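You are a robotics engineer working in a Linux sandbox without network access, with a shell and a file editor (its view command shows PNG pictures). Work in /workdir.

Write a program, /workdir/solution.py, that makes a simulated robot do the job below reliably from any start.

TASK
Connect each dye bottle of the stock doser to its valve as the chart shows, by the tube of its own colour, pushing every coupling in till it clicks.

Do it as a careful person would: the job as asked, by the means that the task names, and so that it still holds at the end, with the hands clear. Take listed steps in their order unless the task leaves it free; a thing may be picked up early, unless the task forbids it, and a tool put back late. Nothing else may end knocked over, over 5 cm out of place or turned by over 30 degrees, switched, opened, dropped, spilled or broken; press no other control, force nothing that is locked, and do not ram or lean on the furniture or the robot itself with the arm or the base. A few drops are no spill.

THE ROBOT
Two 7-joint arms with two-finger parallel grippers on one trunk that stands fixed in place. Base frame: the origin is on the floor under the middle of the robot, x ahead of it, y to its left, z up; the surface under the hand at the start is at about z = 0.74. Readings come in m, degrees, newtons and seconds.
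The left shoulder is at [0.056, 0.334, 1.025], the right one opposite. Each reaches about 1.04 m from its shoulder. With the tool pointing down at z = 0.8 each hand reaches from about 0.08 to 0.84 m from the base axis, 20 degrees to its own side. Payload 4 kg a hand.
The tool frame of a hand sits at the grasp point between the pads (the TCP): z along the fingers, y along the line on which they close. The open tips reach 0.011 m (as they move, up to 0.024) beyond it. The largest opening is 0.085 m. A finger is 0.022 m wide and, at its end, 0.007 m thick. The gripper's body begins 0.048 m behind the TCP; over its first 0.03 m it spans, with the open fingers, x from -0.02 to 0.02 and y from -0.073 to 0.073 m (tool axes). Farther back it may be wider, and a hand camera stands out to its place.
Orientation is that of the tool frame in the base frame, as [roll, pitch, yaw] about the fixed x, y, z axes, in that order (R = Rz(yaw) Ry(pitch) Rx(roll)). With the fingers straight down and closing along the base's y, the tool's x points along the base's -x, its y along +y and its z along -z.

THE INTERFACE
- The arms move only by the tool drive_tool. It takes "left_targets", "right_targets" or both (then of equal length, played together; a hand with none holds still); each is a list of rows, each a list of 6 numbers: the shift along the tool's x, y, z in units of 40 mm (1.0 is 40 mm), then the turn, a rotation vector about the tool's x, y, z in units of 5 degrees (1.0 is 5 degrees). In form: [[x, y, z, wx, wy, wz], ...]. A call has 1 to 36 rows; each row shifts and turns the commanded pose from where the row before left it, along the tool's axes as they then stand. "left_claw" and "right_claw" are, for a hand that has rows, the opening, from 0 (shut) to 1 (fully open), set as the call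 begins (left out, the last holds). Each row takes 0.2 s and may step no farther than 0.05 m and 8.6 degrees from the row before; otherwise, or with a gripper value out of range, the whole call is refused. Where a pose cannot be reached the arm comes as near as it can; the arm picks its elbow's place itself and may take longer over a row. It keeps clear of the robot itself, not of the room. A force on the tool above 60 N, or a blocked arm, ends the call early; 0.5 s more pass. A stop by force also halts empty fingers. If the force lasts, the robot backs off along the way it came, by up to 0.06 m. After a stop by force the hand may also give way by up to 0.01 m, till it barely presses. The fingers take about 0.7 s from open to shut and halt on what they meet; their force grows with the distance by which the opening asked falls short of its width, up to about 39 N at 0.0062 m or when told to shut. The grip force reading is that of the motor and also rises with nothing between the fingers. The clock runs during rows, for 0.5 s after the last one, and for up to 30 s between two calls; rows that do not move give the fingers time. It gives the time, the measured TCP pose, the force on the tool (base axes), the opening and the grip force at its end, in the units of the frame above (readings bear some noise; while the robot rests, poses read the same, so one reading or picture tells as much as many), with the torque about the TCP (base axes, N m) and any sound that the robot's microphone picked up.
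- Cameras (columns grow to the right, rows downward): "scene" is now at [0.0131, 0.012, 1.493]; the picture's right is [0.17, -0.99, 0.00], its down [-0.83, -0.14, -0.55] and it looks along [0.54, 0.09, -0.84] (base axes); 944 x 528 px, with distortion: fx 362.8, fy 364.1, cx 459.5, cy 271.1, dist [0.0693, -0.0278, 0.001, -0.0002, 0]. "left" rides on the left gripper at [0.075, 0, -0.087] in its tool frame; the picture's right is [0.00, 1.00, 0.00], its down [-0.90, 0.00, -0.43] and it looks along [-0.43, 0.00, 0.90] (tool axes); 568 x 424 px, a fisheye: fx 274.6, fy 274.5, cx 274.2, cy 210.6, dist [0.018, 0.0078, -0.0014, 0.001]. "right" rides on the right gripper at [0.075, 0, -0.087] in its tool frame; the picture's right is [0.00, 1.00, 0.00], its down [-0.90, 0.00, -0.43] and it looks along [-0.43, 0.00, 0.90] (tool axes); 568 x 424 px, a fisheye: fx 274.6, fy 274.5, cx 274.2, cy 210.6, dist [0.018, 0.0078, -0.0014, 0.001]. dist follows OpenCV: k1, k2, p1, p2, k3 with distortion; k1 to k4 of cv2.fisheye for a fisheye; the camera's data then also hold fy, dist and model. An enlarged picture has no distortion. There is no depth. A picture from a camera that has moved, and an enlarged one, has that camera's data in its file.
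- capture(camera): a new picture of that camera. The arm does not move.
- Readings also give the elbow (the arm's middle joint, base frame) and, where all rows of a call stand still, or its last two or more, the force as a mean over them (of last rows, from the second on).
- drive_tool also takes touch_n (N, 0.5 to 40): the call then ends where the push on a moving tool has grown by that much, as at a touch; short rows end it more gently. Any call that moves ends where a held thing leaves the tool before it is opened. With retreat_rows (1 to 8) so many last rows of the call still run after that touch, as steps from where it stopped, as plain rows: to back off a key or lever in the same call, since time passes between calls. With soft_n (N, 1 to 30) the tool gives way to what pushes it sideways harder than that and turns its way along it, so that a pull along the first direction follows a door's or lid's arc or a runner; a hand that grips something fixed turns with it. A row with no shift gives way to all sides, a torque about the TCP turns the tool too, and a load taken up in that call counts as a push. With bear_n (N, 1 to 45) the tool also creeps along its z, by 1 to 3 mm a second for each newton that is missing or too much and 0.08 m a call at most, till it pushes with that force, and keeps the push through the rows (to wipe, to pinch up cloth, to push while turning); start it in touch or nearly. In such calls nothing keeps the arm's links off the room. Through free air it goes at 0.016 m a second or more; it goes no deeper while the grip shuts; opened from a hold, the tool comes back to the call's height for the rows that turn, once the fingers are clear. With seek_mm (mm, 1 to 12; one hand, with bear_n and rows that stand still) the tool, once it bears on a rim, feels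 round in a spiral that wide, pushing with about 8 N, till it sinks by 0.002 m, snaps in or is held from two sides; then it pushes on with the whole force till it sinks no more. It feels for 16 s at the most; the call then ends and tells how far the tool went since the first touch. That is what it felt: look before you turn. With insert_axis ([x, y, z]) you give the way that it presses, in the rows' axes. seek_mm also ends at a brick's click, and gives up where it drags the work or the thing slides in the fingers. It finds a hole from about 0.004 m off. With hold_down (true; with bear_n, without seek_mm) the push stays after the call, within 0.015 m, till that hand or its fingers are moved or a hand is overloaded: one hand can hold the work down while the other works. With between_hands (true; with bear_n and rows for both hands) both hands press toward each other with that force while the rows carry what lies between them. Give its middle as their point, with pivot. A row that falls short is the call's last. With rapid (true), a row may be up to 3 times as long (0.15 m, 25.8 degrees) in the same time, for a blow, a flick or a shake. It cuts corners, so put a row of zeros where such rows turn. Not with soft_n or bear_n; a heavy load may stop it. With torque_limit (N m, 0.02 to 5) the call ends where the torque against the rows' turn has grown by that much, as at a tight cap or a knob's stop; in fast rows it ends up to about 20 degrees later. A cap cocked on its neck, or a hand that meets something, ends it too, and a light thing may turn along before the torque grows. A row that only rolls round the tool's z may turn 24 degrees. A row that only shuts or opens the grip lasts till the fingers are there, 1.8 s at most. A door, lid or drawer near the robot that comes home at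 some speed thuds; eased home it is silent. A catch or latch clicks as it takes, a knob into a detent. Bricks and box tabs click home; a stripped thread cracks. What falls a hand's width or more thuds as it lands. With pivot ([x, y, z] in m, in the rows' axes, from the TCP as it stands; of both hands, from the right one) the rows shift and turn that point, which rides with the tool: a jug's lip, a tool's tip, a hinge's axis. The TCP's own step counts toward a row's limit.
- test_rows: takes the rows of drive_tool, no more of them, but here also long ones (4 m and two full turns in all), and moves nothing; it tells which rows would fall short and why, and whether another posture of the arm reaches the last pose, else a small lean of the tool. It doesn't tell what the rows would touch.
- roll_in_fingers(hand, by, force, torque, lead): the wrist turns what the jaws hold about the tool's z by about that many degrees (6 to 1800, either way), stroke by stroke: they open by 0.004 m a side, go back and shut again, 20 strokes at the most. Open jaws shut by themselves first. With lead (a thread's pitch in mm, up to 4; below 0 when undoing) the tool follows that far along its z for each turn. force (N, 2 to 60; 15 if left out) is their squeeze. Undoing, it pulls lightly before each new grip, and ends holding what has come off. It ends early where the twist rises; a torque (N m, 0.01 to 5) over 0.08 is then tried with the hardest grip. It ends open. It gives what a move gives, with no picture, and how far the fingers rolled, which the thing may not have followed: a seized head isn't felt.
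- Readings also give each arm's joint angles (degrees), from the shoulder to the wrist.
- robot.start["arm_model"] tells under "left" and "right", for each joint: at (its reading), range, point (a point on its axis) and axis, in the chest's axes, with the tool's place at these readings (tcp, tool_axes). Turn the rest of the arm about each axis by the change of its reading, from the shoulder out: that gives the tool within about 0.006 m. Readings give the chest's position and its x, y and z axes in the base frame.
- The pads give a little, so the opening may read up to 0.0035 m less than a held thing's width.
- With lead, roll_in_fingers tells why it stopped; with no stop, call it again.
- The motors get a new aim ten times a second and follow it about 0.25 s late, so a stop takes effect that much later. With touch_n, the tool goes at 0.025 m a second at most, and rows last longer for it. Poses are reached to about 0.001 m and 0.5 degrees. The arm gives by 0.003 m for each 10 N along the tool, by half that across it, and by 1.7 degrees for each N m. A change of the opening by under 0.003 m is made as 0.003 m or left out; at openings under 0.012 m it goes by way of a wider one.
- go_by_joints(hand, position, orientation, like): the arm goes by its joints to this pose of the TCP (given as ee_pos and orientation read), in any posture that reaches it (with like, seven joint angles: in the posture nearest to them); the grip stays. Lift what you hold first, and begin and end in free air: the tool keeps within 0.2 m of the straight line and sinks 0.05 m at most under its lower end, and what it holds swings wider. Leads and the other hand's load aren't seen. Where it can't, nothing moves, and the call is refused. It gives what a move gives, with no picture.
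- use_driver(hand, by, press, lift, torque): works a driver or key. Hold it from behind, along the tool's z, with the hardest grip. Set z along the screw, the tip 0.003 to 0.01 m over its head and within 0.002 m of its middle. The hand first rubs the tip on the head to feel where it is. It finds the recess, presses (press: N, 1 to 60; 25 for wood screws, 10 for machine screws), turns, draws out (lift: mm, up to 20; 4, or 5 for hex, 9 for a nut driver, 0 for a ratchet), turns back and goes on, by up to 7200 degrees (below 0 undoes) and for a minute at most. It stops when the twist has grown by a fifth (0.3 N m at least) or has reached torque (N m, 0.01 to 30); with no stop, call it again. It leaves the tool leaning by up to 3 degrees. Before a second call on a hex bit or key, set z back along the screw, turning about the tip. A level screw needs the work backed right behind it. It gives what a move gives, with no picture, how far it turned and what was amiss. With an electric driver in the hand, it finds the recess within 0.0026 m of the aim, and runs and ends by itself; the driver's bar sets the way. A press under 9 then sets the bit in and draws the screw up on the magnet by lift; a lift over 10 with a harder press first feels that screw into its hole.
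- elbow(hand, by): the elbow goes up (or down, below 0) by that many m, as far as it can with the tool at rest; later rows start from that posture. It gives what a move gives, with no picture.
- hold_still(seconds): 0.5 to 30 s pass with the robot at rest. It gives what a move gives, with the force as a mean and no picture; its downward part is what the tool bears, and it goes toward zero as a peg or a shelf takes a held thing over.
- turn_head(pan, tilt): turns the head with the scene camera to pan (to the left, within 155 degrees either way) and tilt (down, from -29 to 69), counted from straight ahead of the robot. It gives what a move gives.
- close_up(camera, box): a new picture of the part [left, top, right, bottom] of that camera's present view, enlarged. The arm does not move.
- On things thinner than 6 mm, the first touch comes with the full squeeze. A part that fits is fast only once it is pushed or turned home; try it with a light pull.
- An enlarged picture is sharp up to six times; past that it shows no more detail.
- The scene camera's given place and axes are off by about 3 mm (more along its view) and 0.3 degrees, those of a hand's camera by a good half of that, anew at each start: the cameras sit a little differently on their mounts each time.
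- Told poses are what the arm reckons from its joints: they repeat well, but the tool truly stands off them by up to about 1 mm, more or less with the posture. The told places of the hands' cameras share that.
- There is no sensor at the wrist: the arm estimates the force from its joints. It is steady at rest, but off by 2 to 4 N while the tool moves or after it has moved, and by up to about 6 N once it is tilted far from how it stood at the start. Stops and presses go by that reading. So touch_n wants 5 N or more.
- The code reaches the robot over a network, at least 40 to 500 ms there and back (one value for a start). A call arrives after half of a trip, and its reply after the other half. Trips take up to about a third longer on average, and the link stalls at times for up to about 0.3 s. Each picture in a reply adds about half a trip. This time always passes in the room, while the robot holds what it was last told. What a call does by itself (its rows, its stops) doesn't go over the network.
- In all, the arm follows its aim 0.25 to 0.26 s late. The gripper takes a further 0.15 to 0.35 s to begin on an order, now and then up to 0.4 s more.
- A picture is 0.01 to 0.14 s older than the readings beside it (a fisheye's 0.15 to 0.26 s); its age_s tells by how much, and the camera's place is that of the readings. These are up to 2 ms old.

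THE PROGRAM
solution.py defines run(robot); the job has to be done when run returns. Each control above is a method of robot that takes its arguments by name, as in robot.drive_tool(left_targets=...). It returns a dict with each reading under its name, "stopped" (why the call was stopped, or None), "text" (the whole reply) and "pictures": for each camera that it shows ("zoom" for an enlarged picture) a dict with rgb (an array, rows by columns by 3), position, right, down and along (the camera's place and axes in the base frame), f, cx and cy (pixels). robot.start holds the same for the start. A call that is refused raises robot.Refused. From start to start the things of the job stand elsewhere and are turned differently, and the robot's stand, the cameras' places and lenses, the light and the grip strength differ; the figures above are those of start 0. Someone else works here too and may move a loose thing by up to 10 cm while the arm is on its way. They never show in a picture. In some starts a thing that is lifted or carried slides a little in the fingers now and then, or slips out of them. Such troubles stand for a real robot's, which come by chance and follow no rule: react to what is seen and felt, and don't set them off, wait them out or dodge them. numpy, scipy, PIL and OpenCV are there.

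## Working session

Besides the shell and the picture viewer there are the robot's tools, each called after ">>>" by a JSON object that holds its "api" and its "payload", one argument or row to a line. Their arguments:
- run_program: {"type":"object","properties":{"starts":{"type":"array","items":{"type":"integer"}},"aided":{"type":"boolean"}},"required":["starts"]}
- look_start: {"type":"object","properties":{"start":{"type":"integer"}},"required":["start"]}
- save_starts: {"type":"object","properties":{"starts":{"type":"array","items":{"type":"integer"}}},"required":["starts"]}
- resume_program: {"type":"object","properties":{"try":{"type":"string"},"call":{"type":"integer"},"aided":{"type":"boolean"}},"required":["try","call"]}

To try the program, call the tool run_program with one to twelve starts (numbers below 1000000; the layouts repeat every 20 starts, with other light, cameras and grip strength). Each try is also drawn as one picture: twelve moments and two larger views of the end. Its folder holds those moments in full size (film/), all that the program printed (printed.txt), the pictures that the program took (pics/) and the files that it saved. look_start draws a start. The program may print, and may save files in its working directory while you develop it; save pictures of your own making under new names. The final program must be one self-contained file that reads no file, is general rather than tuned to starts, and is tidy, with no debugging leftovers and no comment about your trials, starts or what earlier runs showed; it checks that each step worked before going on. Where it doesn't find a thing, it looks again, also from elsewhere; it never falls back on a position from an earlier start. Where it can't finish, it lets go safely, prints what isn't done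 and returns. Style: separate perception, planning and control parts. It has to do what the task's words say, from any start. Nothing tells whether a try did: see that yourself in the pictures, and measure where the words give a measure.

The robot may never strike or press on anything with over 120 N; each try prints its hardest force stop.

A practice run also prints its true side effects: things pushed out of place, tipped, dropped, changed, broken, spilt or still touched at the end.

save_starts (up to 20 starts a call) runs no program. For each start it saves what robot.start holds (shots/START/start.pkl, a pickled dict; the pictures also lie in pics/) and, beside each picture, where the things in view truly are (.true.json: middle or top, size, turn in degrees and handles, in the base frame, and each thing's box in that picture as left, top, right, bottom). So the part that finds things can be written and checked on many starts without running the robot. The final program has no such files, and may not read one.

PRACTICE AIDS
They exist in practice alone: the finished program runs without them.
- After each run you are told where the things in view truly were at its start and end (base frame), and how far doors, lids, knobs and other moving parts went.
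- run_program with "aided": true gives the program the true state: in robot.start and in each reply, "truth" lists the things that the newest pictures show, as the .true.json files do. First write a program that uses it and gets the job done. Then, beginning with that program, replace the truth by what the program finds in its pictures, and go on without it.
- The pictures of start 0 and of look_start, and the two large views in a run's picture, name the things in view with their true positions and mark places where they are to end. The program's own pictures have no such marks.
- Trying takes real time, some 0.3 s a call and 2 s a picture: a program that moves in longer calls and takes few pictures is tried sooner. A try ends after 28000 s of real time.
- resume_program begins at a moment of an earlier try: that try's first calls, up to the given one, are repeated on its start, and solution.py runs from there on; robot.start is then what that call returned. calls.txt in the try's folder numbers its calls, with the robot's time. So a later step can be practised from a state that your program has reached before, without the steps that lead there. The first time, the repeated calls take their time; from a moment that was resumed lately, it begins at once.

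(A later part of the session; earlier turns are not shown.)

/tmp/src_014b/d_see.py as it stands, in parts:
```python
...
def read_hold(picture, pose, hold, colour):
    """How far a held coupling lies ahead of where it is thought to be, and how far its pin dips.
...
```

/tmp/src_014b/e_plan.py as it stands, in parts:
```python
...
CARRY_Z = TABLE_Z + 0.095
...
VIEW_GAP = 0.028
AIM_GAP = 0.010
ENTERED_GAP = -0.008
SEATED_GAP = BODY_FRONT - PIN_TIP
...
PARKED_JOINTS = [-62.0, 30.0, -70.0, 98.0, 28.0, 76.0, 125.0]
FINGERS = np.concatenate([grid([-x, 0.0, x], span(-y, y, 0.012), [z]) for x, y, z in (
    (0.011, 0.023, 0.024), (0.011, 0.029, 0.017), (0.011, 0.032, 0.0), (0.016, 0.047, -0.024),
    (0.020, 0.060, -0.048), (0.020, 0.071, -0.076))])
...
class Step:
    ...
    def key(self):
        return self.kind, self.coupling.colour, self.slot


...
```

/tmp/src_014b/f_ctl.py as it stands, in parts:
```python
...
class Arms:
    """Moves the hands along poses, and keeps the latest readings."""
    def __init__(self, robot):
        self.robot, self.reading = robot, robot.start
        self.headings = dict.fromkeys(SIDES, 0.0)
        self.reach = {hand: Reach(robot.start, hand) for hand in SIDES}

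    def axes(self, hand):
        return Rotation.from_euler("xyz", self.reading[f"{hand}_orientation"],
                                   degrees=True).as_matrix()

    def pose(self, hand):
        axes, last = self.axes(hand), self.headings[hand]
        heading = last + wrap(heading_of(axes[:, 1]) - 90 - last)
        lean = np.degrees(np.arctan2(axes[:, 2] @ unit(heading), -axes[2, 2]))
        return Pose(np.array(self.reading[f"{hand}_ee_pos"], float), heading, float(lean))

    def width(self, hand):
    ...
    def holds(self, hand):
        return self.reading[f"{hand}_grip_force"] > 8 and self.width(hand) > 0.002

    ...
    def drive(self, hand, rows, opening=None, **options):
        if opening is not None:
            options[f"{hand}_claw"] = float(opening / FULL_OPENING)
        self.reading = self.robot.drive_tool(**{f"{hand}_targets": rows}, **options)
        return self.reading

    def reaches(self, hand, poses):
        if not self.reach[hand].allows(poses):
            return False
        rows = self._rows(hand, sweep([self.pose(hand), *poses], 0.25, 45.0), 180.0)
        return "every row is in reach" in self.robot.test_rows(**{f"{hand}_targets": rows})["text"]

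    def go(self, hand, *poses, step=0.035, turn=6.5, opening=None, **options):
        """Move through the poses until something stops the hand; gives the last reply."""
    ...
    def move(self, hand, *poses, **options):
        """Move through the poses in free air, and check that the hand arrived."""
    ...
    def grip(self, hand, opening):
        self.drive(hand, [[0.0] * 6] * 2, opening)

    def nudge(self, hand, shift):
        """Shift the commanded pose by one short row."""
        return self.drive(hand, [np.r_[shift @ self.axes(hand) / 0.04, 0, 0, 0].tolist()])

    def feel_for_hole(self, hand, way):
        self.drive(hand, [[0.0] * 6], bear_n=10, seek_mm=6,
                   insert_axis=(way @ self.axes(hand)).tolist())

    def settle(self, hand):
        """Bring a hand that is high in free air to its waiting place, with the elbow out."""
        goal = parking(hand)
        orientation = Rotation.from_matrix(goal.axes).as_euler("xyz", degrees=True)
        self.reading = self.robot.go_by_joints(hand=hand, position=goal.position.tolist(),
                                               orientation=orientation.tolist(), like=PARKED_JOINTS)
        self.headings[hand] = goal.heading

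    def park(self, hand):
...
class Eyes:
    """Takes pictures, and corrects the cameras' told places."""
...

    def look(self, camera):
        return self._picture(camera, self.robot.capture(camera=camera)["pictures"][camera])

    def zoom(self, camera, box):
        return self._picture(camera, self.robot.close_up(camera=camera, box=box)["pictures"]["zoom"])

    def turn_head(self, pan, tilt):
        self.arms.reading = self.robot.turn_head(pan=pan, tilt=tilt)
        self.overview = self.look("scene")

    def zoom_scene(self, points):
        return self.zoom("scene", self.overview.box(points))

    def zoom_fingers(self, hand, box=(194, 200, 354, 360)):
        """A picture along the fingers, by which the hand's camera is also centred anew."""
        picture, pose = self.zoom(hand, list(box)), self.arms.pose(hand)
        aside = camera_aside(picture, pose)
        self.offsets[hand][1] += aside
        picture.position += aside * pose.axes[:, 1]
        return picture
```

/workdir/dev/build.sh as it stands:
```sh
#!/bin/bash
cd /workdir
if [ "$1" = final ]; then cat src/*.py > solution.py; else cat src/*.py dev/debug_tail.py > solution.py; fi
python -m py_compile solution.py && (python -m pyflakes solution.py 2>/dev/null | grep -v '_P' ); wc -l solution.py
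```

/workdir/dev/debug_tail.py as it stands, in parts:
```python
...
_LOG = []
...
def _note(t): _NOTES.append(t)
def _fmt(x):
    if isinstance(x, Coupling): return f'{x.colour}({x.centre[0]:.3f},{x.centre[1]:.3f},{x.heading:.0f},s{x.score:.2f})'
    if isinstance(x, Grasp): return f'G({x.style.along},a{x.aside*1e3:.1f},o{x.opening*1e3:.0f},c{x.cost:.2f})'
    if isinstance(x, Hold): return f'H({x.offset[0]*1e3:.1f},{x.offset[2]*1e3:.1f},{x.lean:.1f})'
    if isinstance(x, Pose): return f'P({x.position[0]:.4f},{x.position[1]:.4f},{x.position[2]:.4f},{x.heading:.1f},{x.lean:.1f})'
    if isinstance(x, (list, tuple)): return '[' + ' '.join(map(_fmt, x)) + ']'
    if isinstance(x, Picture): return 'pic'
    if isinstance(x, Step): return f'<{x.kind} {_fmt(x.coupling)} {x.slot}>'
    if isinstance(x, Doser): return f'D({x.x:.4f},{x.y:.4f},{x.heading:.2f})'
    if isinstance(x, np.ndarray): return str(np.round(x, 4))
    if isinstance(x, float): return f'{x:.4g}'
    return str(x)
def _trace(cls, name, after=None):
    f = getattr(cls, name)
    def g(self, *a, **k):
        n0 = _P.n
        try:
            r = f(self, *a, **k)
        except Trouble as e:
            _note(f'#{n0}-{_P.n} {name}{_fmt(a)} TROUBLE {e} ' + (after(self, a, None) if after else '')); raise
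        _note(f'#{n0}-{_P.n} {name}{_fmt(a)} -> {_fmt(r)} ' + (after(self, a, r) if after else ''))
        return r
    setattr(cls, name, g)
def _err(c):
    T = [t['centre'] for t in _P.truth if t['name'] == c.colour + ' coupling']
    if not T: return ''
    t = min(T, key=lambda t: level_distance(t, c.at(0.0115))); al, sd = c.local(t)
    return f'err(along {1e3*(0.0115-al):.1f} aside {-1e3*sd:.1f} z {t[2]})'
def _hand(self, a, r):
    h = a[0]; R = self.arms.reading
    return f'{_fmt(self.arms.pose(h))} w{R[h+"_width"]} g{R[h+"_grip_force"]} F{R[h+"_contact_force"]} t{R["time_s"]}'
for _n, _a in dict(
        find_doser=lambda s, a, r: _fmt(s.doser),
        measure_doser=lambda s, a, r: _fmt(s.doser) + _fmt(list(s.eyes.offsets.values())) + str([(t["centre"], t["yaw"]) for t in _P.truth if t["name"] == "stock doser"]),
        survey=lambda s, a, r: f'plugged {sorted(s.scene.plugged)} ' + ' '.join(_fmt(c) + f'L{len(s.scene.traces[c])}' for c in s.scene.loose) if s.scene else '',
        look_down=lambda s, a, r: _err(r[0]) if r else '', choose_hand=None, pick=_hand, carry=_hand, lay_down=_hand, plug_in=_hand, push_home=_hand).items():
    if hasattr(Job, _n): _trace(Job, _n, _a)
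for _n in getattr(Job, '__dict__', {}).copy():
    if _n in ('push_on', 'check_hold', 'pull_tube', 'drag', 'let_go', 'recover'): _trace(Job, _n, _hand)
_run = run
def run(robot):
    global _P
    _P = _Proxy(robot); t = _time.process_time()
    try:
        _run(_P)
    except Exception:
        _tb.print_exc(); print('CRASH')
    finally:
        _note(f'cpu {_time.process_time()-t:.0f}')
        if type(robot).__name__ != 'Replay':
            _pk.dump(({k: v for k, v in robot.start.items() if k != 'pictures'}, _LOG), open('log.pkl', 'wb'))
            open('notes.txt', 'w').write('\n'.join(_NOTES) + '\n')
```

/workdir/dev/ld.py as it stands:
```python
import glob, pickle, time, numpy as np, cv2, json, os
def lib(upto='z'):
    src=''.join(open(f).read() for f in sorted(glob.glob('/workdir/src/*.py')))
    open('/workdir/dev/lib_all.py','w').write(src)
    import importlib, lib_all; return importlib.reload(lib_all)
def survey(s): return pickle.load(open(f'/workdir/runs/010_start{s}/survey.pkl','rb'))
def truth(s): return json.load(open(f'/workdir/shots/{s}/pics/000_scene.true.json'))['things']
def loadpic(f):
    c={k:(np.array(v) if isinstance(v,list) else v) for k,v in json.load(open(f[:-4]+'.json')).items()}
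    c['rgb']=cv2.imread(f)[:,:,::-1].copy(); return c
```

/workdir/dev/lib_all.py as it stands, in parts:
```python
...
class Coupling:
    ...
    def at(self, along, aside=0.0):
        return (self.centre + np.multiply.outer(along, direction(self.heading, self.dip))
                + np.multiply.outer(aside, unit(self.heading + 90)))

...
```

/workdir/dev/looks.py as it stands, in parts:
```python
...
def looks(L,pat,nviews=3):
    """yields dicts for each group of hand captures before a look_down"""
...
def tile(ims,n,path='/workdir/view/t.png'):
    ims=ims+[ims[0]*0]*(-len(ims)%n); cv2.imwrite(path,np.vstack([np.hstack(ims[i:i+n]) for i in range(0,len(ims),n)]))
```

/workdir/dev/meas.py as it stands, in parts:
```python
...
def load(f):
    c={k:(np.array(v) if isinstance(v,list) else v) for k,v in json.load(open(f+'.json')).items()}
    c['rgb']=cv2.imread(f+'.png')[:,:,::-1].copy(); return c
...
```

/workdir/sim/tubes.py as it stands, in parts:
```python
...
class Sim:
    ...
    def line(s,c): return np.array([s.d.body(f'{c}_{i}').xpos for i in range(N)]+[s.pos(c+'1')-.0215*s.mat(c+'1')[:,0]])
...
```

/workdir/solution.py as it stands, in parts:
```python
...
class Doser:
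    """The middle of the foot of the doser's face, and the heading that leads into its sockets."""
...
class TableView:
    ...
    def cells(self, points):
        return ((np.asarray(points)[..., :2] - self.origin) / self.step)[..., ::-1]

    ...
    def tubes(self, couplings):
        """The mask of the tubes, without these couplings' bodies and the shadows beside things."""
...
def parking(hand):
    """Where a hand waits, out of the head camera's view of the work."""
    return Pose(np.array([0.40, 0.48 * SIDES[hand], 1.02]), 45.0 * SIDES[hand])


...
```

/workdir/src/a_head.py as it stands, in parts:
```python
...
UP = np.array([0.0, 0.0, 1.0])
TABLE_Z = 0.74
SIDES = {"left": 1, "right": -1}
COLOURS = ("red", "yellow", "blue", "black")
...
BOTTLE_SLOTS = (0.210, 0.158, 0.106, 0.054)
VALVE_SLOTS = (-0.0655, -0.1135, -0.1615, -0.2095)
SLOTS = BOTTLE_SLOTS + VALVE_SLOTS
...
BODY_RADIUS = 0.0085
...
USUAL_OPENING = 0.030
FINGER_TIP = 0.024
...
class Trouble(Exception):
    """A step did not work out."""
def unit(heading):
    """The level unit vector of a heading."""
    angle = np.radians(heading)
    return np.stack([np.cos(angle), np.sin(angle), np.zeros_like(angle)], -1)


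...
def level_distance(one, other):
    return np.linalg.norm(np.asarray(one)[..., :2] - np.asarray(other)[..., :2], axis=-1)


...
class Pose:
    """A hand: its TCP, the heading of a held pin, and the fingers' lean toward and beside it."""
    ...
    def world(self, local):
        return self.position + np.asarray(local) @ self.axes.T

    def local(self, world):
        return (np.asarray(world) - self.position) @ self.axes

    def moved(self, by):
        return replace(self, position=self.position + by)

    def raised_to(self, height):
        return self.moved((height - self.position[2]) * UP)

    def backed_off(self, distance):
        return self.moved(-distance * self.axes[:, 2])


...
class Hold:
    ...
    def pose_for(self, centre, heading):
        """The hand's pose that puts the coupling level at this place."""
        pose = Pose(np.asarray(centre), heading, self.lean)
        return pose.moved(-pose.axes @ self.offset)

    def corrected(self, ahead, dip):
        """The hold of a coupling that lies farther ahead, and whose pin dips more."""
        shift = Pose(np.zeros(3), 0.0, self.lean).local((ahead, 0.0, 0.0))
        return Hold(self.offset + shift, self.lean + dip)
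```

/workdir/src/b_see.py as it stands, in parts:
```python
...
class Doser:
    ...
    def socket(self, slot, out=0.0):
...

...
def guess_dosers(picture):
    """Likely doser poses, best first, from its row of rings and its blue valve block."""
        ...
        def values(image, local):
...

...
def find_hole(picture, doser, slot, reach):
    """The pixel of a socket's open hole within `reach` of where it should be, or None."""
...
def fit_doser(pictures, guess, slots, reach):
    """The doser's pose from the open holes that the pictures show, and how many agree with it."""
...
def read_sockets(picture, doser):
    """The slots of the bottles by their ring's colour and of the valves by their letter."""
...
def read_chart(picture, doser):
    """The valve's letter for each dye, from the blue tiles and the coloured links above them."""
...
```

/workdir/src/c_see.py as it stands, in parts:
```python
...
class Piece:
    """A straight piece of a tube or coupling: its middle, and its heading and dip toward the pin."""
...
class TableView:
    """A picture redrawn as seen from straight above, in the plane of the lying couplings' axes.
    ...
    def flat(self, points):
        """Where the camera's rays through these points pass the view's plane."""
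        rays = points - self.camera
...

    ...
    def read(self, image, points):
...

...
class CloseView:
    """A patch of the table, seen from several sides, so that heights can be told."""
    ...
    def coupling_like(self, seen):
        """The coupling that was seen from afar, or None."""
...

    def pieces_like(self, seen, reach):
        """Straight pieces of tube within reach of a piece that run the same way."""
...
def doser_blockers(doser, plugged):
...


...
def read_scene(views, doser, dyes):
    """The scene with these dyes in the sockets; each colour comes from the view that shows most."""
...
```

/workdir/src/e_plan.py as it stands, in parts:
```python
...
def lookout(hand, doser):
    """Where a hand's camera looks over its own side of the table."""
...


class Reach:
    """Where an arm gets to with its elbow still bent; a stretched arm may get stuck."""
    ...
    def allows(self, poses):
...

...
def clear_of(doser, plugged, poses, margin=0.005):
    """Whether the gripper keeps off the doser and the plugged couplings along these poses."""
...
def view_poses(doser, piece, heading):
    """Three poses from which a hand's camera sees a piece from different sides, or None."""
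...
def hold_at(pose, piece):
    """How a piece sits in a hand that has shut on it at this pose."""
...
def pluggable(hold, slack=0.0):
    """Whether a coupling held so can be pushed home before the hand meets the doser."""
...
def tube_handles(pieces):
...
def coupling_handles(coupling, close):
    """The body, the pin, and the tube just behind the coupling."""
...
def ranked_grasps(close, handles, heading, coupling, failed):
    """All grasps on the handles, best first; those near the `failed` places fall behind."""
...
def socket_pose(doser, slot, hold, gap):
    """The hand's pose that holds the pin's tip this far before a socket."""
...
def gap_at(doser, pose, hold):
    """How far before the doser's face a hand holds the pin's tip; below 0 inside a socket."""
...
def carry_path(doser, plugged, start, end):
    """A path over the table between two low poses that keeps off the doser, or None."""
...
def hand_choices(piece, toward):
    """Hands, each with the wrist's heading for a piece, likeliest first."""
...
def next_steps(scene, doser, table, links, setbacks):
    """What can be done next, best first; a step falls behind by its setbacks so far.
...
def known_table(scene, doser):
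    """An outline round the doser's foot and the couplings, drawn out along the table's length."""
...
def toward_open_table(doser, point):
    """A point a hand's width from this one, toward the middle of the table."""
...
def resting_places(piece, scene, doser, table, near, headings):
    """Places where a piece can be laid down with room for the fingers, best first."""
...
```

```bash
cd /workdir && python - <<'E'
p='src/f_ctl.py'; s=open(p).read()
s=s.replace('''        self.reach = {hand: Reach(robot.start, hand) for hand in SIDES}
''','''        self.reach = {hand: Reach(robot.start, hand) for hand in SIDES}
        self.clicks = 0

    def note(self, reading):
        self.reading = reading
        self.clicks += any(sound in reading["text"] for sound in ("snap", "click"))
        return reading
''')
s=s.replace('''        lean = np.degrees(np.arctan2(axes[:, 2] @ unit(heading), -axes[2, 2]))
        return Pose(np.array(self.reading[f"{hand}_ee_pos"], float), heading, float(lean))
''','''        lean, roll = np.degrees(np.arcsin([axes[:, 2] @ unit(heading), axes[2, 1]]))
        return Pose(np.array(self.reading[f"{hand}_ee_pos"], float), heading, lean, roll)
''')
s=s.replace('''        self.reading = self.robot.drive_tool(**{f"{hand}_targets": rows}, **options)
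        return self.reading
''','''        return self.note(self.robot.drive_tool(**{f"{hand}_targets": rows}, **options))

    def rest(self):
        self.note(self.robot.hold_still(seconds=0.5))
''')
s=s.replace('''    def nudge(self, hand, shift):
        """Shift the commanded pose by one short row."""
        return self.drive(hand, [np.r_[shift @ self.axes(hand) / 0.04, 0, 0, 0].tolist()])
''','''    def nudge(self, hand, shift, lean=0.0, pivot=(0.0, 0.0, 0.0)):
        """Shift the commanded pose by one short row, and lean it about a point of the tool."""
        return self.drive(hand, [np.r_[shift @ self.axes(hand) / 0.04, 0, -lean / 5, 0].tolist()],
                          pivot=[float(value) for value in pivot])
''')
s=s.replace('''        self.reading = self.robot.go_by_joints(hand=hand, position=goal.position.tolist(),
                                               orientation=orientation.tolist(), like=PARKED_JOINTS)
''','''        self.note(self.robot.go_by_joints(hand=hand, position=goal.position.tolist(),
                                          orientation=orientation.tolist(), like=PARKED_JOINTS))
''')
s=s.replace('''    def look(self, camera):
        return''','''    def look(self, camera):
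        self.arms.rest()
        return''')
s=s.replace("self.arms.reading = self.robot.turn_head(pan=pan, tilt=tilt)","self.arms.note(self.robot.turn_head(pan=pan, tilt=tilt))")
s=s.replace('''        picture, pose = self.zoom(hand, list(box)), self.arms.pose(hand)''','''        self.arms.rest()
        picture, pose = self.zoom(hand, list(box)), self.arms.pose(hand)''')
open(p,'w').write(s)
E
cat > src/g_job.py <<'E'
class Job:
    """Plugs in one coupling after another, and looks the table over before each."""
    ROUNDS = 26
    SNAG_FORCE = 14
    PUSH_FORCE = 27

    def __init__(self, robot):
        self.arms = Arms(robot)
        self.eyes = Eyes(robot, self.arms)
        self.troubles = Trouble, robot.Refused
        self.doser = self.table = self.scene = self.held = None
        self.links, self.plugged, self.clicked = {}, {}, set()
        self.setbacks, self.failed_grasps = Counter(), []

    def run(self):
        for hand in SIDES:
            self.arms.settle(hand)
        self.find_doser()
        self.measure_doser()
        self.survey()
        for _ in range(self.ROUNDS):
            if not self.missing() or not self.work():
                return
            self.survey()

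    def missing(self):
        """What is still to be plugged in."""
        if not self.links:
            return ["all tubes"]
        return [f"the {colour} tube at its {end}" for colour, slots in self.links.items()
                for end, slot in zip(("bottle", "valve"), slots) if slot not in self.clicked]

    # Looking

    def find_doser(self):
        """Find the doser with the head camera, and read which sockets belong together."""
        for pan, tilt in ((-4, 54), (-25, 48), (20, 48), (0, 38), (-50, 50), (45, 50)):
            self.eyes.turn_head(pan, tilt)
            for guess in guess_dosers(self.eyes.overview)[:3]:
                picture = self.eyes.zoom_scene(guess.world(
                    [(left, *rest) for left in (-0.27, 0.27) for rest in ((0, 0), (-0.26, 0.26))]))
                doser, count = fit_doser([picture], guess, SLOTS, 0.012)
                if count < 4:
                    continue
                slots, chart = read_sockets(picture, doser), read_chart(picture, doser)
                links = {colour: (slots.get(colour), slots.get(chart.get(colour)))
                         for colour in COLOURS}
                if {slot for pair in links.values() for slot in pair} == set(SLOTS):
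                    self.doser, self.links = doser, links
                    return
        raise Trouble("the doser and its chart were not found")

    def measure_doser(self):
        """Look at the sockets from close by, and line the head camera up with the hands."""
        pictures = []
        for hand, slots in (("left", BOTTLE_SLOTS), ("right", VALVE_SLOTS)):
            middle, heading = np.mean(slots), self.doser.heading
            self.arms.move(hand, Pose(self.doser.world((middle, 0.13, 0.16)), heading),
                           opening=USUAL_OPENING)
            pictures.append(self.eyes.zoom_fingers(hand, (164, 170, 384, 330)))
            self.arms.park(hand)
        doser, count = fit_doser(pictures, self.doser, SLOTS, 0.016)
        if count >= 2:
            self.eyes.offsets["scene"] += (doser.x - self.doser.x, doser.y - self.doser.y, 0)
            self.doser = doser

    def check_sockets(self, picture):
        """Follow a doser that has shifted, and forget couplings whose sockets are open again."""
        free = [slot for slot in SLOTS if slot not in self.plugged]
        doser, count = fit_doser([picture], self.doser, free, 0.018)
        if count >= 2 and level_distance(doser.socket(free[0]), self.doser.socket(free[0])) > 0.004:
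            self.doser = doser
        self.plugged = {slot: colour for slot, colour in self.plugged.items()
                        if find_hole(picture, self.doser, slot, 0.003) is None}
        self.clicked &= set(self.plugged)

    def table_view(self, picture):
        hands = [self.arms.pose(hand).world(FINGERS) for hand in SIDES]
        return table_view(picture, self.doser, self.plugged, hands)

    def survey(self):
        """Look the table over with the head camera, and with the hands' where an end is missing."""
        picture = self.eyes.zoom_scene(self.doser.world(
            [(0.33, 0, 0.06), (-0.42, 0, 0.06), (0.33, 0.38, 0), (-0.42, 0.34, 0)]))
        self.check_sockets(picture)
        views = [self.table_view(picture)]
        self.scene = read_scene(views, self.doser, self.plugged)
        for hand in SIDES:
            if len(self.scene.traces) == len(SLOTS):
                break
            self.arms.go(hand, lookout(hand, self.doser), opening=USUAL_OPENING)
            views.append(self.table_view(self.eyes.look(hand)))
            self.arms.park(hand)
            self.scene = read_scene(views, self.doser, self.plugged)
        if self.table is None:
            self.table = known_table(self.scene, self.doser)

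    def look_closely(self, hand, piece, heading):
        """The surroundings of a piece, seen from three sides with a hand's camera."""
        views, poses = [], view_poses(self.doser, piece, heading)
        if poses[0].position[1] * SIDES[hand] < poses[-1].position[1] * SIDES[hand]:
            poses.reverse()
        self.arms.go(hand, poses[0].moved(0.04 * UP), opening=USUAL_OPENING)
        for pose in poses:
            self.arms.move(hand, pose)
            picture = self.eyes.look(hand)
            blockers = [self.arms.pose(hand).world(FINGERS), *doser_blockers(self.doser, ())]
            views.append(TableView(picture, piece.centre, 0.115, 0.0006, blockers))
        return CloseView(views, piece.centre)

    # Deciding

    def work(self):
        """Do the best step that a hand can get at; False if there is none."""
        for step in next_steps(self.scene, self.doser, self.table, self.links, self.setbacks):
            choice = self.choose_hand(step)
            if choice is None:
                continue
            try:
                self.do(step, *choice)
                self.setbacks[step.key] += 0.4 if step.slot else 2.0
            except self.troubles:
                self.setbacks[step.key] += 1.5 if step.slot else 3.0
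                self.let_go(choice[0])
            self.arms.park(choice[0])
            return True
        return False

    def choose_hand(self, step):
        """A hand and heading to take a piece with, and whether that hand gets to the slot too."""
        doser, piece = self.doser, step.piece
        goal = doser.socket(step.slot) if step.slot else piece.centre
        for direct in (True, False) if step.slot else (False,):
            for hand, heading in hand_choices(piece, (piece.centre + goal) / 2):
                path = view_poses(doser, piece, heading)
                if path is None:
                    continue
                path.append(USUAL_HOLD.pose_for(piece.centre, heading + 5 * np.sign(heading)))
                if direct:
                    path += [socket_pose(doser, step.slot, USUAL_HOLD, VIEW_GAP).raised_to(CARRY_Z),
                             socket_pose(doser, step.slot, USUAL_HOLD, SEATED_GAP - 0.02)]
                if self.arms.reaches(hand, path):
                    return hand, heading, direct
        return None

    def choose_grasp(self, hand, close, handles, heading, coupling=None):
        """The best grasp that the hand gets to without touching the doser."""
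        height, refusals = self.arms.pose(hand).position[2], 0
        for grasp in ranked_grasps(close, handles, heading, coupling, self.failed_grasps):
            path = grasp.path(height)
            if clear_of(self.doser, self.plugged, path) and self.arms.reach[hand].allows(path):
                if self.arms.reaches(hand, path):
                    return grasp
                refusals += 1
            if refusals > 5:
                break
        raise Trouble("there is no way to get the fingers there")

    def do(self, step, hand, heading, direct):
        """Pick a piece up, and plug it in or lay it where that will go better."""
        doser, seen = self.doser, step.piece
        close = self.look_closely(hand, seen, heading)
        if not step.slot:
            grasp = self.choose_grasp(hand, close, tube_handles(close.pieces_like(seen, 0.03)),
                                      heading)
            self.pick(hand, grasp, grasp.handle.piece, seen)
            self.lay_down(hand, toward_open_table(doser, seen.centre), [grasp.pose.heading])
            return
        coupling = close.coupling_like(seen)
        if coupling is None:
            raise Trouble(f"the {seen.colour} coupling is not where it was seen")
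        grasp = self.choose_grasp(hand, close, coupling_handles(coupling, close), heading, coupling)
        hold = self.pick(hand, grasp, coupling, seen)
        if not direct:
            side = np.sign(heading - doser.heading)
            self.lay_down(hand, (coupling.centre + doser.socket(step.slot, 0.15)) / 2,
                          [doser.heading + side * turn for turn in (20, 45)])
        elif grasp.handle.radius == BODY_RADIUS and pluggable(hold, 0.001):
            self.plug_in(hand, coupling.colour, step.slot, hold)
        else:
            self.lay_down(hand, coupling.centre, [grasp.pose.heading])

    # Acting

    def pick(self, hand, grasp, piece, seen):
        """Shut the fingers on a grasp's handle; gives how the piece sits in them."""
        arms, handle = self.arms, grasp.handle
        above, ready, pose = grasp.path(arms.pose(hand).position[2])
        self.failed_grasps.append(handle.piece.centre)
        arms.move(hand, above, ready, opening=grasp.opening)
        arms.move(hand, pose.backed_off(0.02))
        arms.go(hand, pose, step=0.003, touch_n=7)
        if arms.pose(hand).local(handle.piece.centre)[2] > FINGER_TIP + 0.0005:
            raise Trouble(f"the fingers landed on something beside the {piece.colour} tube's end")
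        arms.grip(hand, 0.0)
        if not -0.0035 < arms.width(hand) - 2 * handle.radius < 0.0012:
            raise Trouble(f"the fingers did not shut cleanly on the {piece.colour} tube's end")
        self.failed_grasps.pop()
        hold = hold_at(arms.pose(hand), piece)
        self.held = seen, hold, pose.heading
        return hold

    def carry(self, hand, goal):
        path = carry_path(self.doser, self.plugged, self.arms.pose(hand), goal)
        if path is None:
            raise Trouble("there is no clear way past the doser")
        width = self.arms.width(hand)
        self.arms.move(hand, *path, step=0.03, turn=5.0, touch_n=self.SNAG_FORCE)
        if self.arms.width(hand) < width - 0.003:
            raise Trouble("the held end slipped out of the fingers")

    def lay_down(self, hand, near, headings):
        """Lay the held piece on a free part of the table near a point, and let go."""
        arms, refused = self.arms, []
        piece, hold, _ = self.held
        for place in resting_places(piece, self.scene, self.doser, self.table, near, headings):
            if any(level_distance(place.centre, other) < 0.03 for other in refused):
                continue
            pose = hold.pose_for(place.centre, place.heading)
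            path = carry_path(self.doser, self.plugged, arms.pose(hand), pose)
            if path and arms.reaches(hand, path):
                self.carry(hand, pose.moved(0.012 * UP))
                arms.go(hand, pose, step=0.003, touch_n=7)
                self.release(hand)
                return
            refused.append(place.centre)
        raise Trouble(f"there is no place to lay the {piece.colour} tube's end")

    def release(self, hand):
        self.arms.grip(hand, self.arms.width(hand) + 0.01)
        self.held = None

    def let_go(self, hand):
        """After a mishap, put down what the hand holds: on a free place, or else right below."""
        arms = self.arms
        if self.held and arms.holds(hand):
            piece, hold, _ = self.held
            pose = arms.pose(hand)
            try:
                self.lay_down(hand, (piece.centre + pose.position) / 2, [pose.heading])
                return
            except self.troubles:
                arms.go(hand, arms.pose(hand).raised_to(TABLE_Z + FINGER_TIP + 0.003),
                        step=0.003, touch_n=7)
        self.release(hand)

    def check_hold(self, hand, hold, colour):
        """A picture along the fingers, and the hold as it shows it."""
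        picture = self.eyes.zoom_fingers(hand)
        ahead, dip, _ = read_hold(picture, self.arms.pose(hand), hold, colour)
        share = 1.0 if abs(ahead) > 0.003 or abs(dip) > 4 else 0.5
        return picture, hold.corrected(share * ahead, share * dip)

    def plug_in(self, hand, colour, slot, hold):
        """Carry the held coupling to its socket, push it home and let go."""
        arms = self.arms
        self.carry(hand, socket_pose(self.doser, slot, hold, VIEW_GAP))
        picture, hold = self.check_hold(hand, hold, colour)
        self.held = self.held[0], hold, self.held[2]
        if not pluggable(hold, 0.003):
            raise Trouble(f"the {colour} coupling slid in the fingers")
        doser, _ = fit_doser([picture], self.doser, [slot], 0.008)
        arms.move(hand, socket_pose(doser, slot, hold, AIM_GAP), step=0.009)
        rest, clicks = arms.force(hand), arms.clicks
        if not self.enter(hand, doser, slot, hold):
            arms.go(hand, socket_pose(doser, slot, hold, VIEW_GAP), step=0.003)
            raise Trouble(f"the {colour} coupling missed its socket")
        self.plugged[slot], self.held = colour, None
        for _ in range(4):
            self.push_home(hand, doser, hold, rest)
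            if arms.clicks > clicks:
                self.clicked.add(slot)
                break
            hold = self.regrip(hand, doser, slot, hold, colour)
        self.release(hand)

    def enter(self, hand, doser, slot, hold):
        """Put the pin into its socket, feeling for the hole if it meets the rim."""
        arms = self.arms
        arms.go(hand, socket_pose(doser, slot, hold, ENTERED_GAP), step=0.002, touch_n=10)
        if gap_at(doser, arms.pose(hand), hold) > ENTERED_GAP + 0.003:
            arms.feel_for_hole(hand, unit(doser.heading))
        return gap_at(doser, arms.pose(hand), hold) < ENTERED_GAP + 0.003

    def push_home(self, hand, doser, hold, rest):
        """Push along the pin till it clicks or sticks; `rest` is the force in free air.

        The hand gives way to sideways forces, and leans against the wrist's give, so that the
        pin doesn't jam.
        """
        arms, ahead = self.arms, unit(doser.heading)
        clicks, force, push, lean = arms.clicks, np.zeros(3), 0.0, 0.0
        for _ in range(30):
            turn = 0.05 * push - lean
            reply = arms.nudge(hand, 0.002 * ahead + 0.0002 * (force - (force @ ahead) * ahead),
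                               turn, hold.offset)
            force, lean = arms.force(hand) - rest, lean + turn
            push = max(-force @ ahead, 0.0)
            if (arms.clicks > clicks or reply["stopped"] or push > self.PUSH_FORCE
                    or gap_at(doser, arms.pose(hand), hold) < SEATED_GAP - 0.008):
                break
        arms.nudge(hand, -0.0004 * push * ahead, -lean, hold.offset)

    def regrip(self, hand, doser, slot, hold, colour):
        """Take a new, straight hold of a coupling that stands part way in its socket."""
        arms = self.arms
        _, hold = self.check_hold(hand, hold, colour)
        gap = max(gap_at(doser, arms.pose(hand), hold), SEATED_GAP)
        self.release(hand)
        hold = USUAL_HOLD.corrected(0.002, 0.0)
        arms.go(hand, socket_pose(doser, slot, hold, gap), step=0.003, touch_n=10)
        arms.grip(hand, 0.0)
        return hold


def run(robot):
    job = Job(robot)
    try:
        job.run()
    except job.troubles as trouble:
        print(f"Stopped: {trouble}.")
    missing = job.missing()
    print(f"Not done: {', '.join(missing)}." if missing else "All four tubes are connected.")
E
python - <<'E'
p='/workdir/dev/debug_tail.py'; s=open(p).read()
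a=s.index("def _fmt(x):"); b=s.index("_run = run")
s=s[:a]+'''def _fmt(x):
    if isinstance(x, Piece): return f'{x.colour}({x.centre[0]:.3f},{x.centre[1]:.3f},{x.centre[2]:.4f},{x.heading:.0f},{x.dip:.0f},s{getattr(x,"score",0):.2f})'
    if isinstance(x, Grasp): return f'G(r{x.handle.radius*1e3:.1f},d{(FINGER_TIP-x.pose.local(x.handle.piece.centre)[2])*1e3:.1f},l{x.pose.lean:.0f},r{x.pose.roll:.0f},o{x.opening*1e3:.0f},c{x.cost:.2f})'
    if isinstance(x, Hold): return f'H({x.offset[0]*1e3:.1f},{x.offset[2]*1e3:.1f},{x.lean:.1f})'
    if isinstance(x, Pose): return f'P({x.position[0]:.4f},{x.position[1]:.4f},{x.position[2]:.4f},{x.heading:.1f},{x.lean:.1f})'
    if isinstance(x, list) and x and isinstance(x[0], Handle): return f'{len(x)}h'
    if isinstance(x, (list, tuple)): return '[' + ' '.join(map(_fmt, x)) + ']'
    if isinstance(x, Picture): return 'pic'
    if isinstance(x, CloseView): return 'close'
    if isinstance(x, Step): return f'<{x.key[-1]} {_fmt(x.piece)} {x.slot}>'
    if isinstance(x, Doser): return f'D({x.x:.4f},{x.y:.4f},{x.heading:.2f})'
    if isinstance(x, np.ndarray): return str(np.round(x, 4))
    if isinstance(x, float): return f'{x:.4g}'
    return str(x)
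def _trace(cls, name, after=None):
    f = getattr(cls, name)
    def g(self, *a, **k):
        n0 = _P.n
        if name == 'do':
            _STATES[n0] = dict(doser=(self.doser.x, self.doser.y, self.doser.heading), links=self.links, plugged=dict(self.plugged), clicked=set(self.clicked), table=self.table, offsets={k: v.copy() for k, v in self.eyes.offsets.items()}, setbacks=Counter(self.setbacks), failed=list(self.failed_grasps))
        try:
            r = f(self, *a, **k)
        except Trouble as e:
            _note(f'#{n0}-{_P.n} {name}{_fmt(a)} TROUBLE {e} ' + (after(self, a, None) if after else '')); raise
        _note(f'#{n0}-{_P.n} {name}{_fmt(a)} -> {_fmt(r)} ' + (after(self, a, r) if after else ''))
        return r
    setattr(cls, name, g)
_STATES = {}
def _err(c):
    T = [t for t in _P.truth if t['name'] == c.colour + ' coupling']
    if not T: return ''
    t = min(T, key=lambda t: level_distance(t['centre'], c.at(0.0115))); e = (c.at(0.0115) - t['centre']) * 1e3
    return f'err({e@unit(c.heading):.1f},{e@unit(c.heading+90):.1f},{e[2]:.1f},tilt{t["tilt"]:.0f},dip{c.dip:.0f})'
def _hand(self, a, r):
    h = a[0]; R = self.arms.reading
    return f'{_fmt(self.arms.pose(h))} w{R[h+"_width"]} g{R[h+"_grip_force"]} F{R[h+"_contact_force"]} t{R["time_s"]}'
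def _holderr(self, a, r):
    if not r: return ''
    P = self.arms.pose(a[0]); f = lambda H: _err(Piece(a[2], P.world(H.offset), P.heading, H.lean - P.lean))
    return f'geo {f(a[1])} new {f(r[1])} read {_fmt(read_hold(r[0], P, a[1], a[2]))}'
def _pushes(self, a, r):
    out = []; u = unit(a[1].heading)
    for n, kw, q in _LOG[::-1]:
        if 'pivot' not in kw: break
        out.append(-(np.array(q[a[0] + '_contact_force']) - a[3]) @ u)
    return f'n{len(out)} peak{max(out):.0f} gap{1e3*gap_at(a[1], self.arms.pose(a[0]), a[2]):.1f} clicks{self.arms.clicks}'
for _n, _a in dict(
        find_doser=lambda s, a, r: _fmt(s.doser),
        measure_doser=lambda s, a, r: _fmt(s.doser) + _fmt(list(s.eyes.offsets.values())) + str([(t["centre"], t["yaw"]) for t in _P.truth if t["name"] == "stock doser"]),
        survey=lambda s, a, r: f'plugged {sorted(s.scene.plugged)} ' + ' '.join(_fmt(c) + f'L{len(s.scene.traces[c])}' for c in s.scene.loose) if s.scene else '',
        choose_grasp=lambda s, a, r: _err(a[4]) if len(a) > 4 else '', check_hold=_holderr, push_home=_pushes, do=None, look_closely=None,
        choose_hand=None, pick=_hand, carry=_hand, lay_down=_hand, plug_in=_hand, enter=_hand, regrip=_hand, let_go=_hand).items():
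    if hasattr(Job, _n): _trace(Job, _n, _a)
'''+s[b:]
s=s.replace("            open('notes.txt'","            _pk.dump(_STATES, open('states.pkl', 'wb'))\n            open('notes.txt'")
open(p,'w').write(s)
E
dev/build.sh
```

```text
1703 solution.py
```

```bash
cd /workdir/dev && cat > resume.py <<'E'
# usage: resume.py RUN N ; appends to solution.py the job's state at the start of the do() that began after call N
import sys,pickle,base64
d=f'/workdir/runs/{sys.argv[1]}'; S=pickle.load(open(d+'/states.pkl','rb')); st,LOG=pickle.load(open(d+'/log.pkl','rb'))
n=int(sys.argv[2]); assert n in S, sorted(S)
blob=base64.b64encode(pickle.dumps((S[n],{k:st[k] for k in ('arm_model','chest position','chest axes')}))).decode()
open('/workdir/solution.py','a').write(f'''
import base64 as _b
_S, _ST = _pk.loads(_b.b64decode("{blob}"))
_init = Reach.__init__
Reach.__init__ = lambda s, start, hand: _init(s, _ST, hand)
def _resume(self):
    _P.n = {n}; _P.start.update(_ST)
    self.doser = Doser(*_S['doser']); self.links = _S['links']; self.plugged = _S['plugged']; self.clicked = _S['clicked']; self.table = _S['table']
    self.eyes.offsets = _S['offsets']; self.setbacks = _S['setbacks']; self.failed_grasps = _S['failed']
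    self.arms.rest(); self.arms.headings = {{h: parking(h).heading for h in SIDES}}
    self.eyes.overview = self.eyes.look('scene')
    self.survey()
    for _ in range(int({sys.argv[3] if len(sys.argv)>3 else 26})):
        if not self.missing() or not self.work():
            return
        self.survey()
Job.run = _resume
''')
print('resume at call',n)
E
cat >> looks.py <<'E'
def drawgrasp(L,C,g,im_fn=None,size=380,tag=''):
    V=C.views[1]; im=np.uint8(V.rgb[:,:,::-1]).copy(); im[~V.valid]//=2
    for c,P in C.tubes.items():
        for p in P[np.argsort(P[:,2])]:
            u=V.cells(V.flat(p)); cv2.circle(im,(int(u[0]),int(u[1])),0,(0,255,0) if p[2]<.7455 else (255,255,255) if p[2]<.751 else (255,0,255) if p[2]<.765 else (255,255,0),-1)
    for c in C.couplings:
        a,b=V.cells(V.flat(c.at(np.array([-.0215,.0445])))); cv2.line(im,tuple(map(int,a)),tuple(map(int,b)),(0,128,255),1)
    if g:
        for s in (1,-1):
            o=g.opening/2; Q=g.pose.world([(x,s*y,.024) for x,y in ((-.011,o),(.011,o),(.011,o+.0075),(-.011,o+.0075))])
            cv2.polylines(im,[np.int32(V.cells(V.flat(Q)))],True,(255,0,0),1)
        tag+=f' r{g.handle.radius*1e3:.1f} d{(.024-g.pose.local(g.handle.piece.centre)[2])*1e3:.1f} l{g.pose.lean:.0f} r{g.pose.roll:.0f} c{g.cost:.1f}'
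    m=im.shape[0]//2-125; im=cv2.resize(im[m:-m,m:-m][::-1,::-1],(size,size)); cv2.putText(im,tag,(3,14),0,.45,(0,0,0),1); return im
E
cat > t_grasp.py <<'E'
from looks import *; import sys; L=lib(); ims=[]
for k in looks(L,sys.argv[1]):
    if len(k['pics'])<3: continue
    t=time.time(); C=close(L,k); t1=time.time(); c=C.coupling_like(k['seen']); g=None
    if c:
        G=L.ranked_grasps(C,L.coupling_handles(c,C),c.heading,c,[])
        g=next((g for g in G if L.clear_of(k['doser'],k['plugged'],g.path(.865))),None)
    print(k['tag'],f'{t1-t:.1f} {time.time()-t1:.1f}s',end=' | '); ims.append(drawgrasp(L,C,g,tag=k['tag']))
tile(ims[:20],5)
E
python t_grasp.py '014_start[09]'
```

```text
014.0#16 10.4 0.4s | 014.0#50 4.6 0.5s | 014.0#85 5.2 0.3s | 014.0#110 6.6 0.3s | 014.0#132 5.8 0.4s | 014.0#172 8.1 0.4s | 014.0#188 8.2 0.4s | 014.0#212 11.0 0.5s | 014.0#247 9.0 0.8s | 014.0#281 4.0 0.3s | 014.9#16 8.3 0.4s | 014.9#50 6.9 0.4s | 014.9#84 7.3 0.4s | 014.9#121 4.7 0.3s | 014.9#155 7.8 0.4s | 014.9#177 12.0 0.4s | 014.9#199 5.7 0.3s | 014.9#232 7.7 0.4s | 014.9#274 7.2 0.5s | 014.9#300 8.2 0.3s | 014.9#335 5.2 0.2s | 
```

View /workdir/view/t.png

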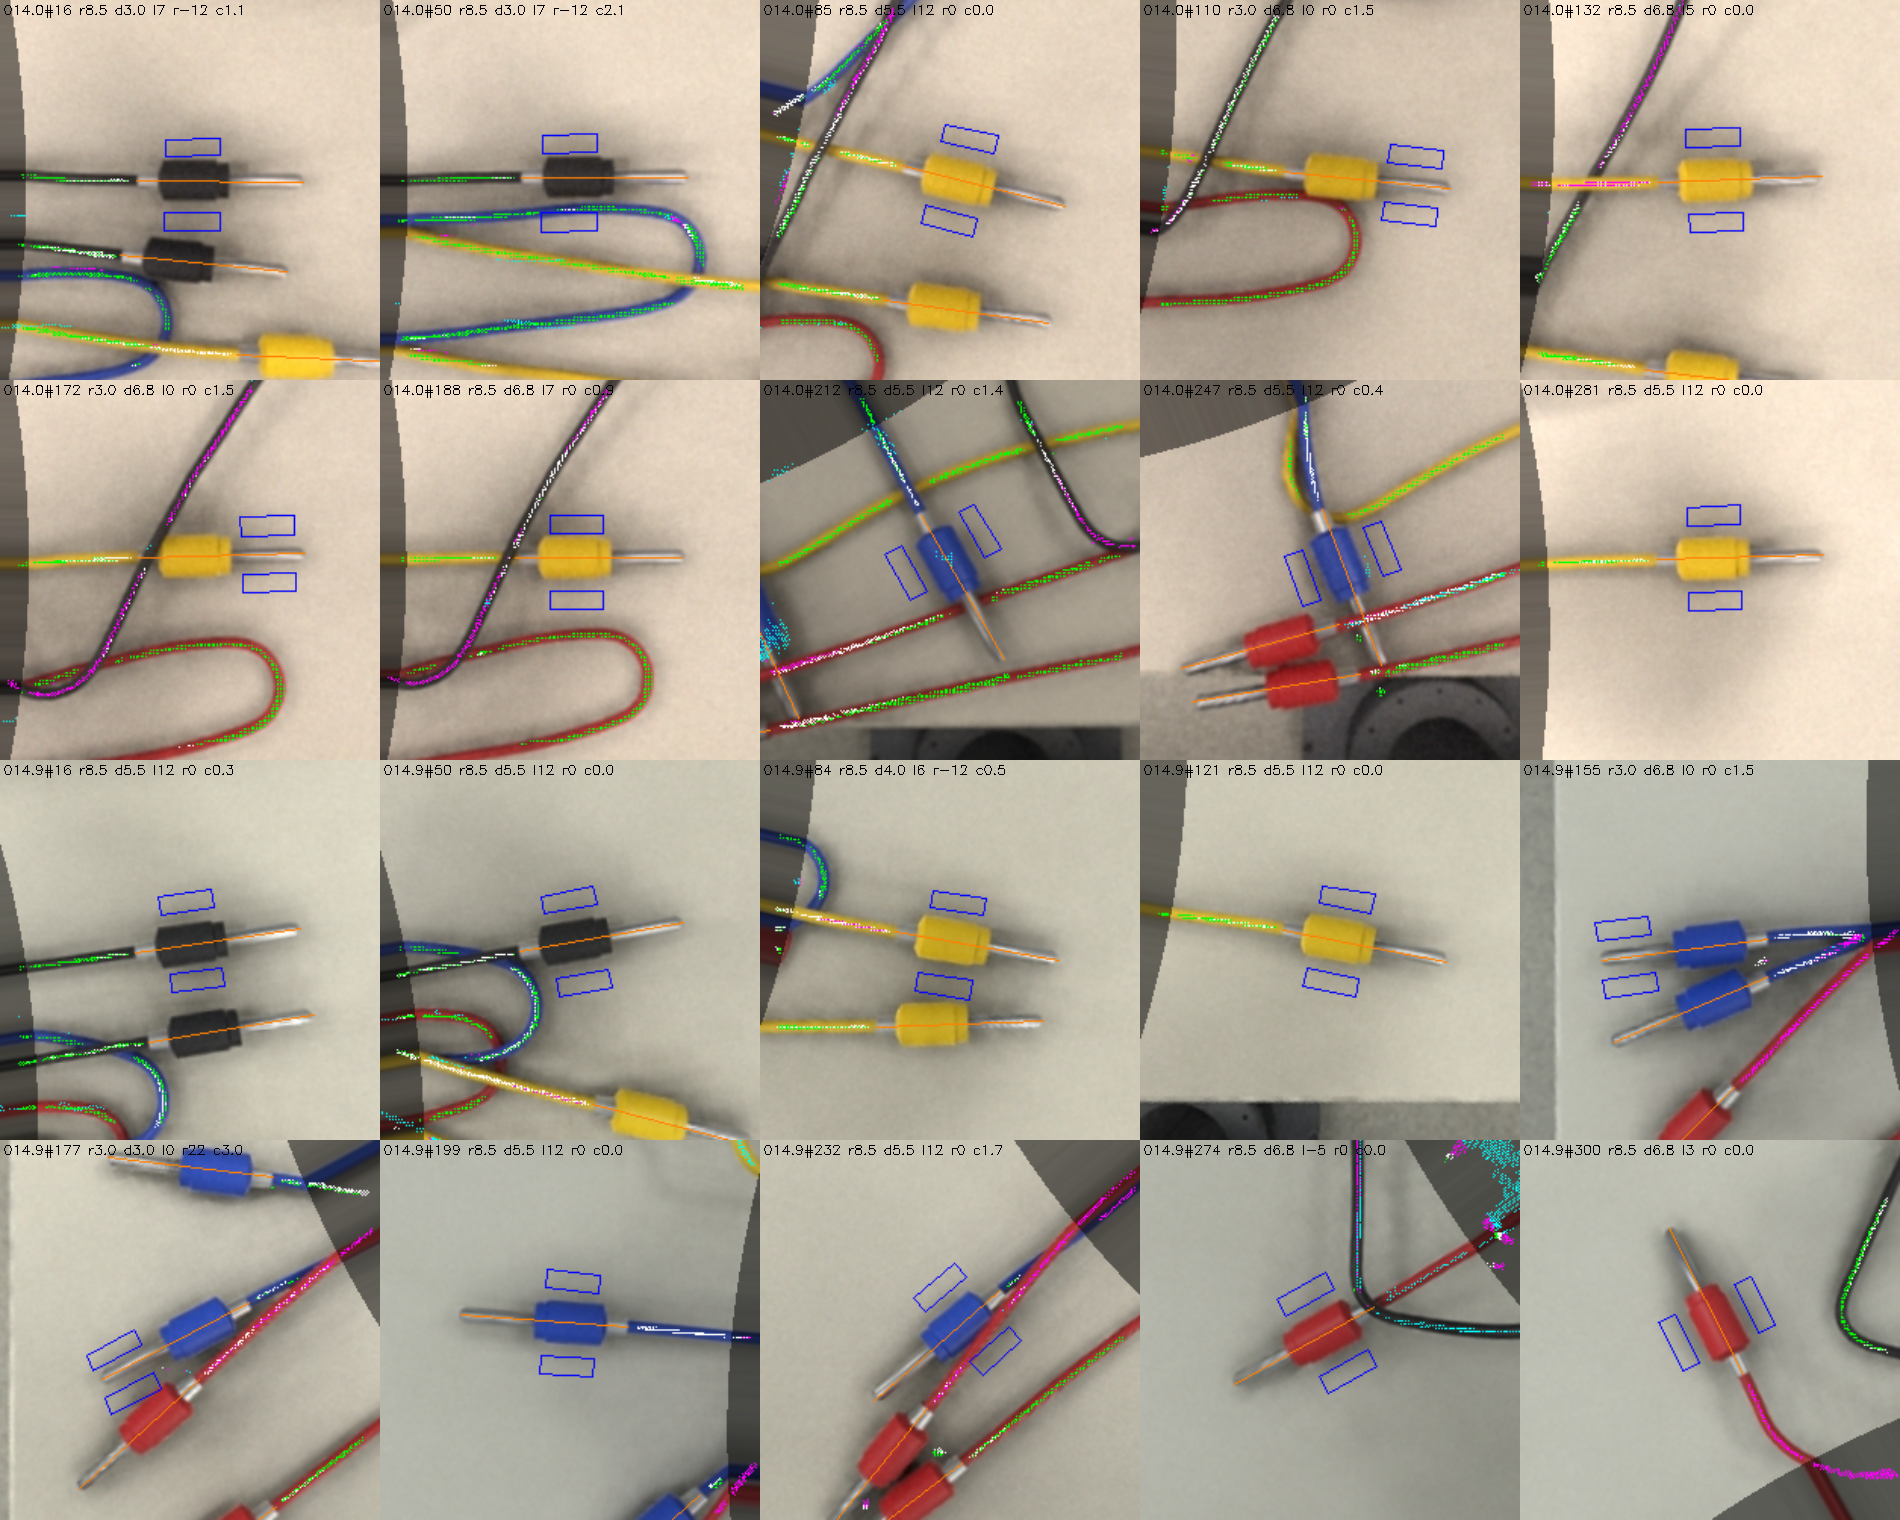

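```bash
cd /workdir/dev && cat > /tmp/dbg.py <<'E'
import sys; sys.path.insert(0,'/workdir/dev')
from looks import *; import cProfile,pstats; L=lib(); K={k['tag']:k for k in looks(L,'014_start[09]')}
pr=cProfile.Profile(); pr.enable(); C=close(L,K['014.9#232']); pr.disable(); pstats.Stats(pr).sort_stats('cumtime').print_stats(14)
c=C.coupling_like(K['014.9#232']['seen']); g=L.ranked_grasps(C,L.coupling_handles(c,C),c.heading,c,[])[0]
l=g.pose.local(C.tubes['red'])*1e3; print(g.opening,np.round(l[(abs(l[:,0])<12)&(abs(l[:,1])<40)][::8]))
C=close(L,K['014.0#212'])
for k,P in C.tubes.items():
    Q=P[(P[:,2]>.765)&(L.level_distance(P,C.middle)<.02)]; print(k,len(Q),Q[:,2].mean() if len(Q) else '')
ims=[]
for V in C.views: ims+=[np.uint8(V.rgb[:,:,::-1]),np.uint8(np.dstack([V.dyes['blue'],V.dyes['black'],V.dyes['red']])*255)]
tile(ims[::2]+ims[1::2],3)
E
python /tmp/dbg.py 2>&1 | cut -c1-150 | grep -v '^$'
```

```text
         73153 function calls (73145 primitive calls) in 7.067 seconds
   Ordered by: cumulative time
   List reduced from 233 to 14 due to restriction <14>
   ncalls  tottime  percall  cumtime  percall filename:lineno(function)
        1    0.000    0.000    7.067    7.067 /workdir/dev/looks.py:23(close)
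        1    0.003    0.003    6.612    6.612 /workdir/dev/lib_all.py:638(__init__)
        4    0.001    0.000    5.338    1.334 /workdir/dev/lib_all.py:664(_couplings)
      219    0.193    0.001    5.235    0.024 /workdir/dev/lib_all.py:566(fit)
       54    0.004    0.000    4.690    0.087 /workdir/dev/lib_all.py:643(_fit)
       12    0.001    0.000    4.673    0.389 /workdir/dev/lib_all.py:646(_raised)
     1314    2.242    0.002    4.155    0.003 /workdir/dev/lib_all.py:573(values)
       31    0.008    0.000    4.066    0.131 /workdir/dev/lib_all.py:97(climb)
     1314    0.020    0.000    1.913    0.001 /workdir/dev/lib_all.py:563(read)
        1    0.062    0.062    1.271    1.271 /workdir/dev/lib_all.py:684(_tubes)
     1317    0.107    0.000    0.987    0.001 /workdir/dev/lib_all.py:162(sample)
     2144    0.965    0.000    0.965    0.000 {method 'reduce' of 'numpy.ufunc' objects}
     1461    0.917    0.001    0.918    0.001 /workdir/dev/lib_all.py:555(cells)
        3    0.018    0.006    0.765    0.255 /workdir/dev/lib_all.py:695(best_on_ray)
0.027000000000000003 [[6. 6. 1.]]
red 13 0.7881923076923076
yellow 0 
blue 0 
black 0 
```

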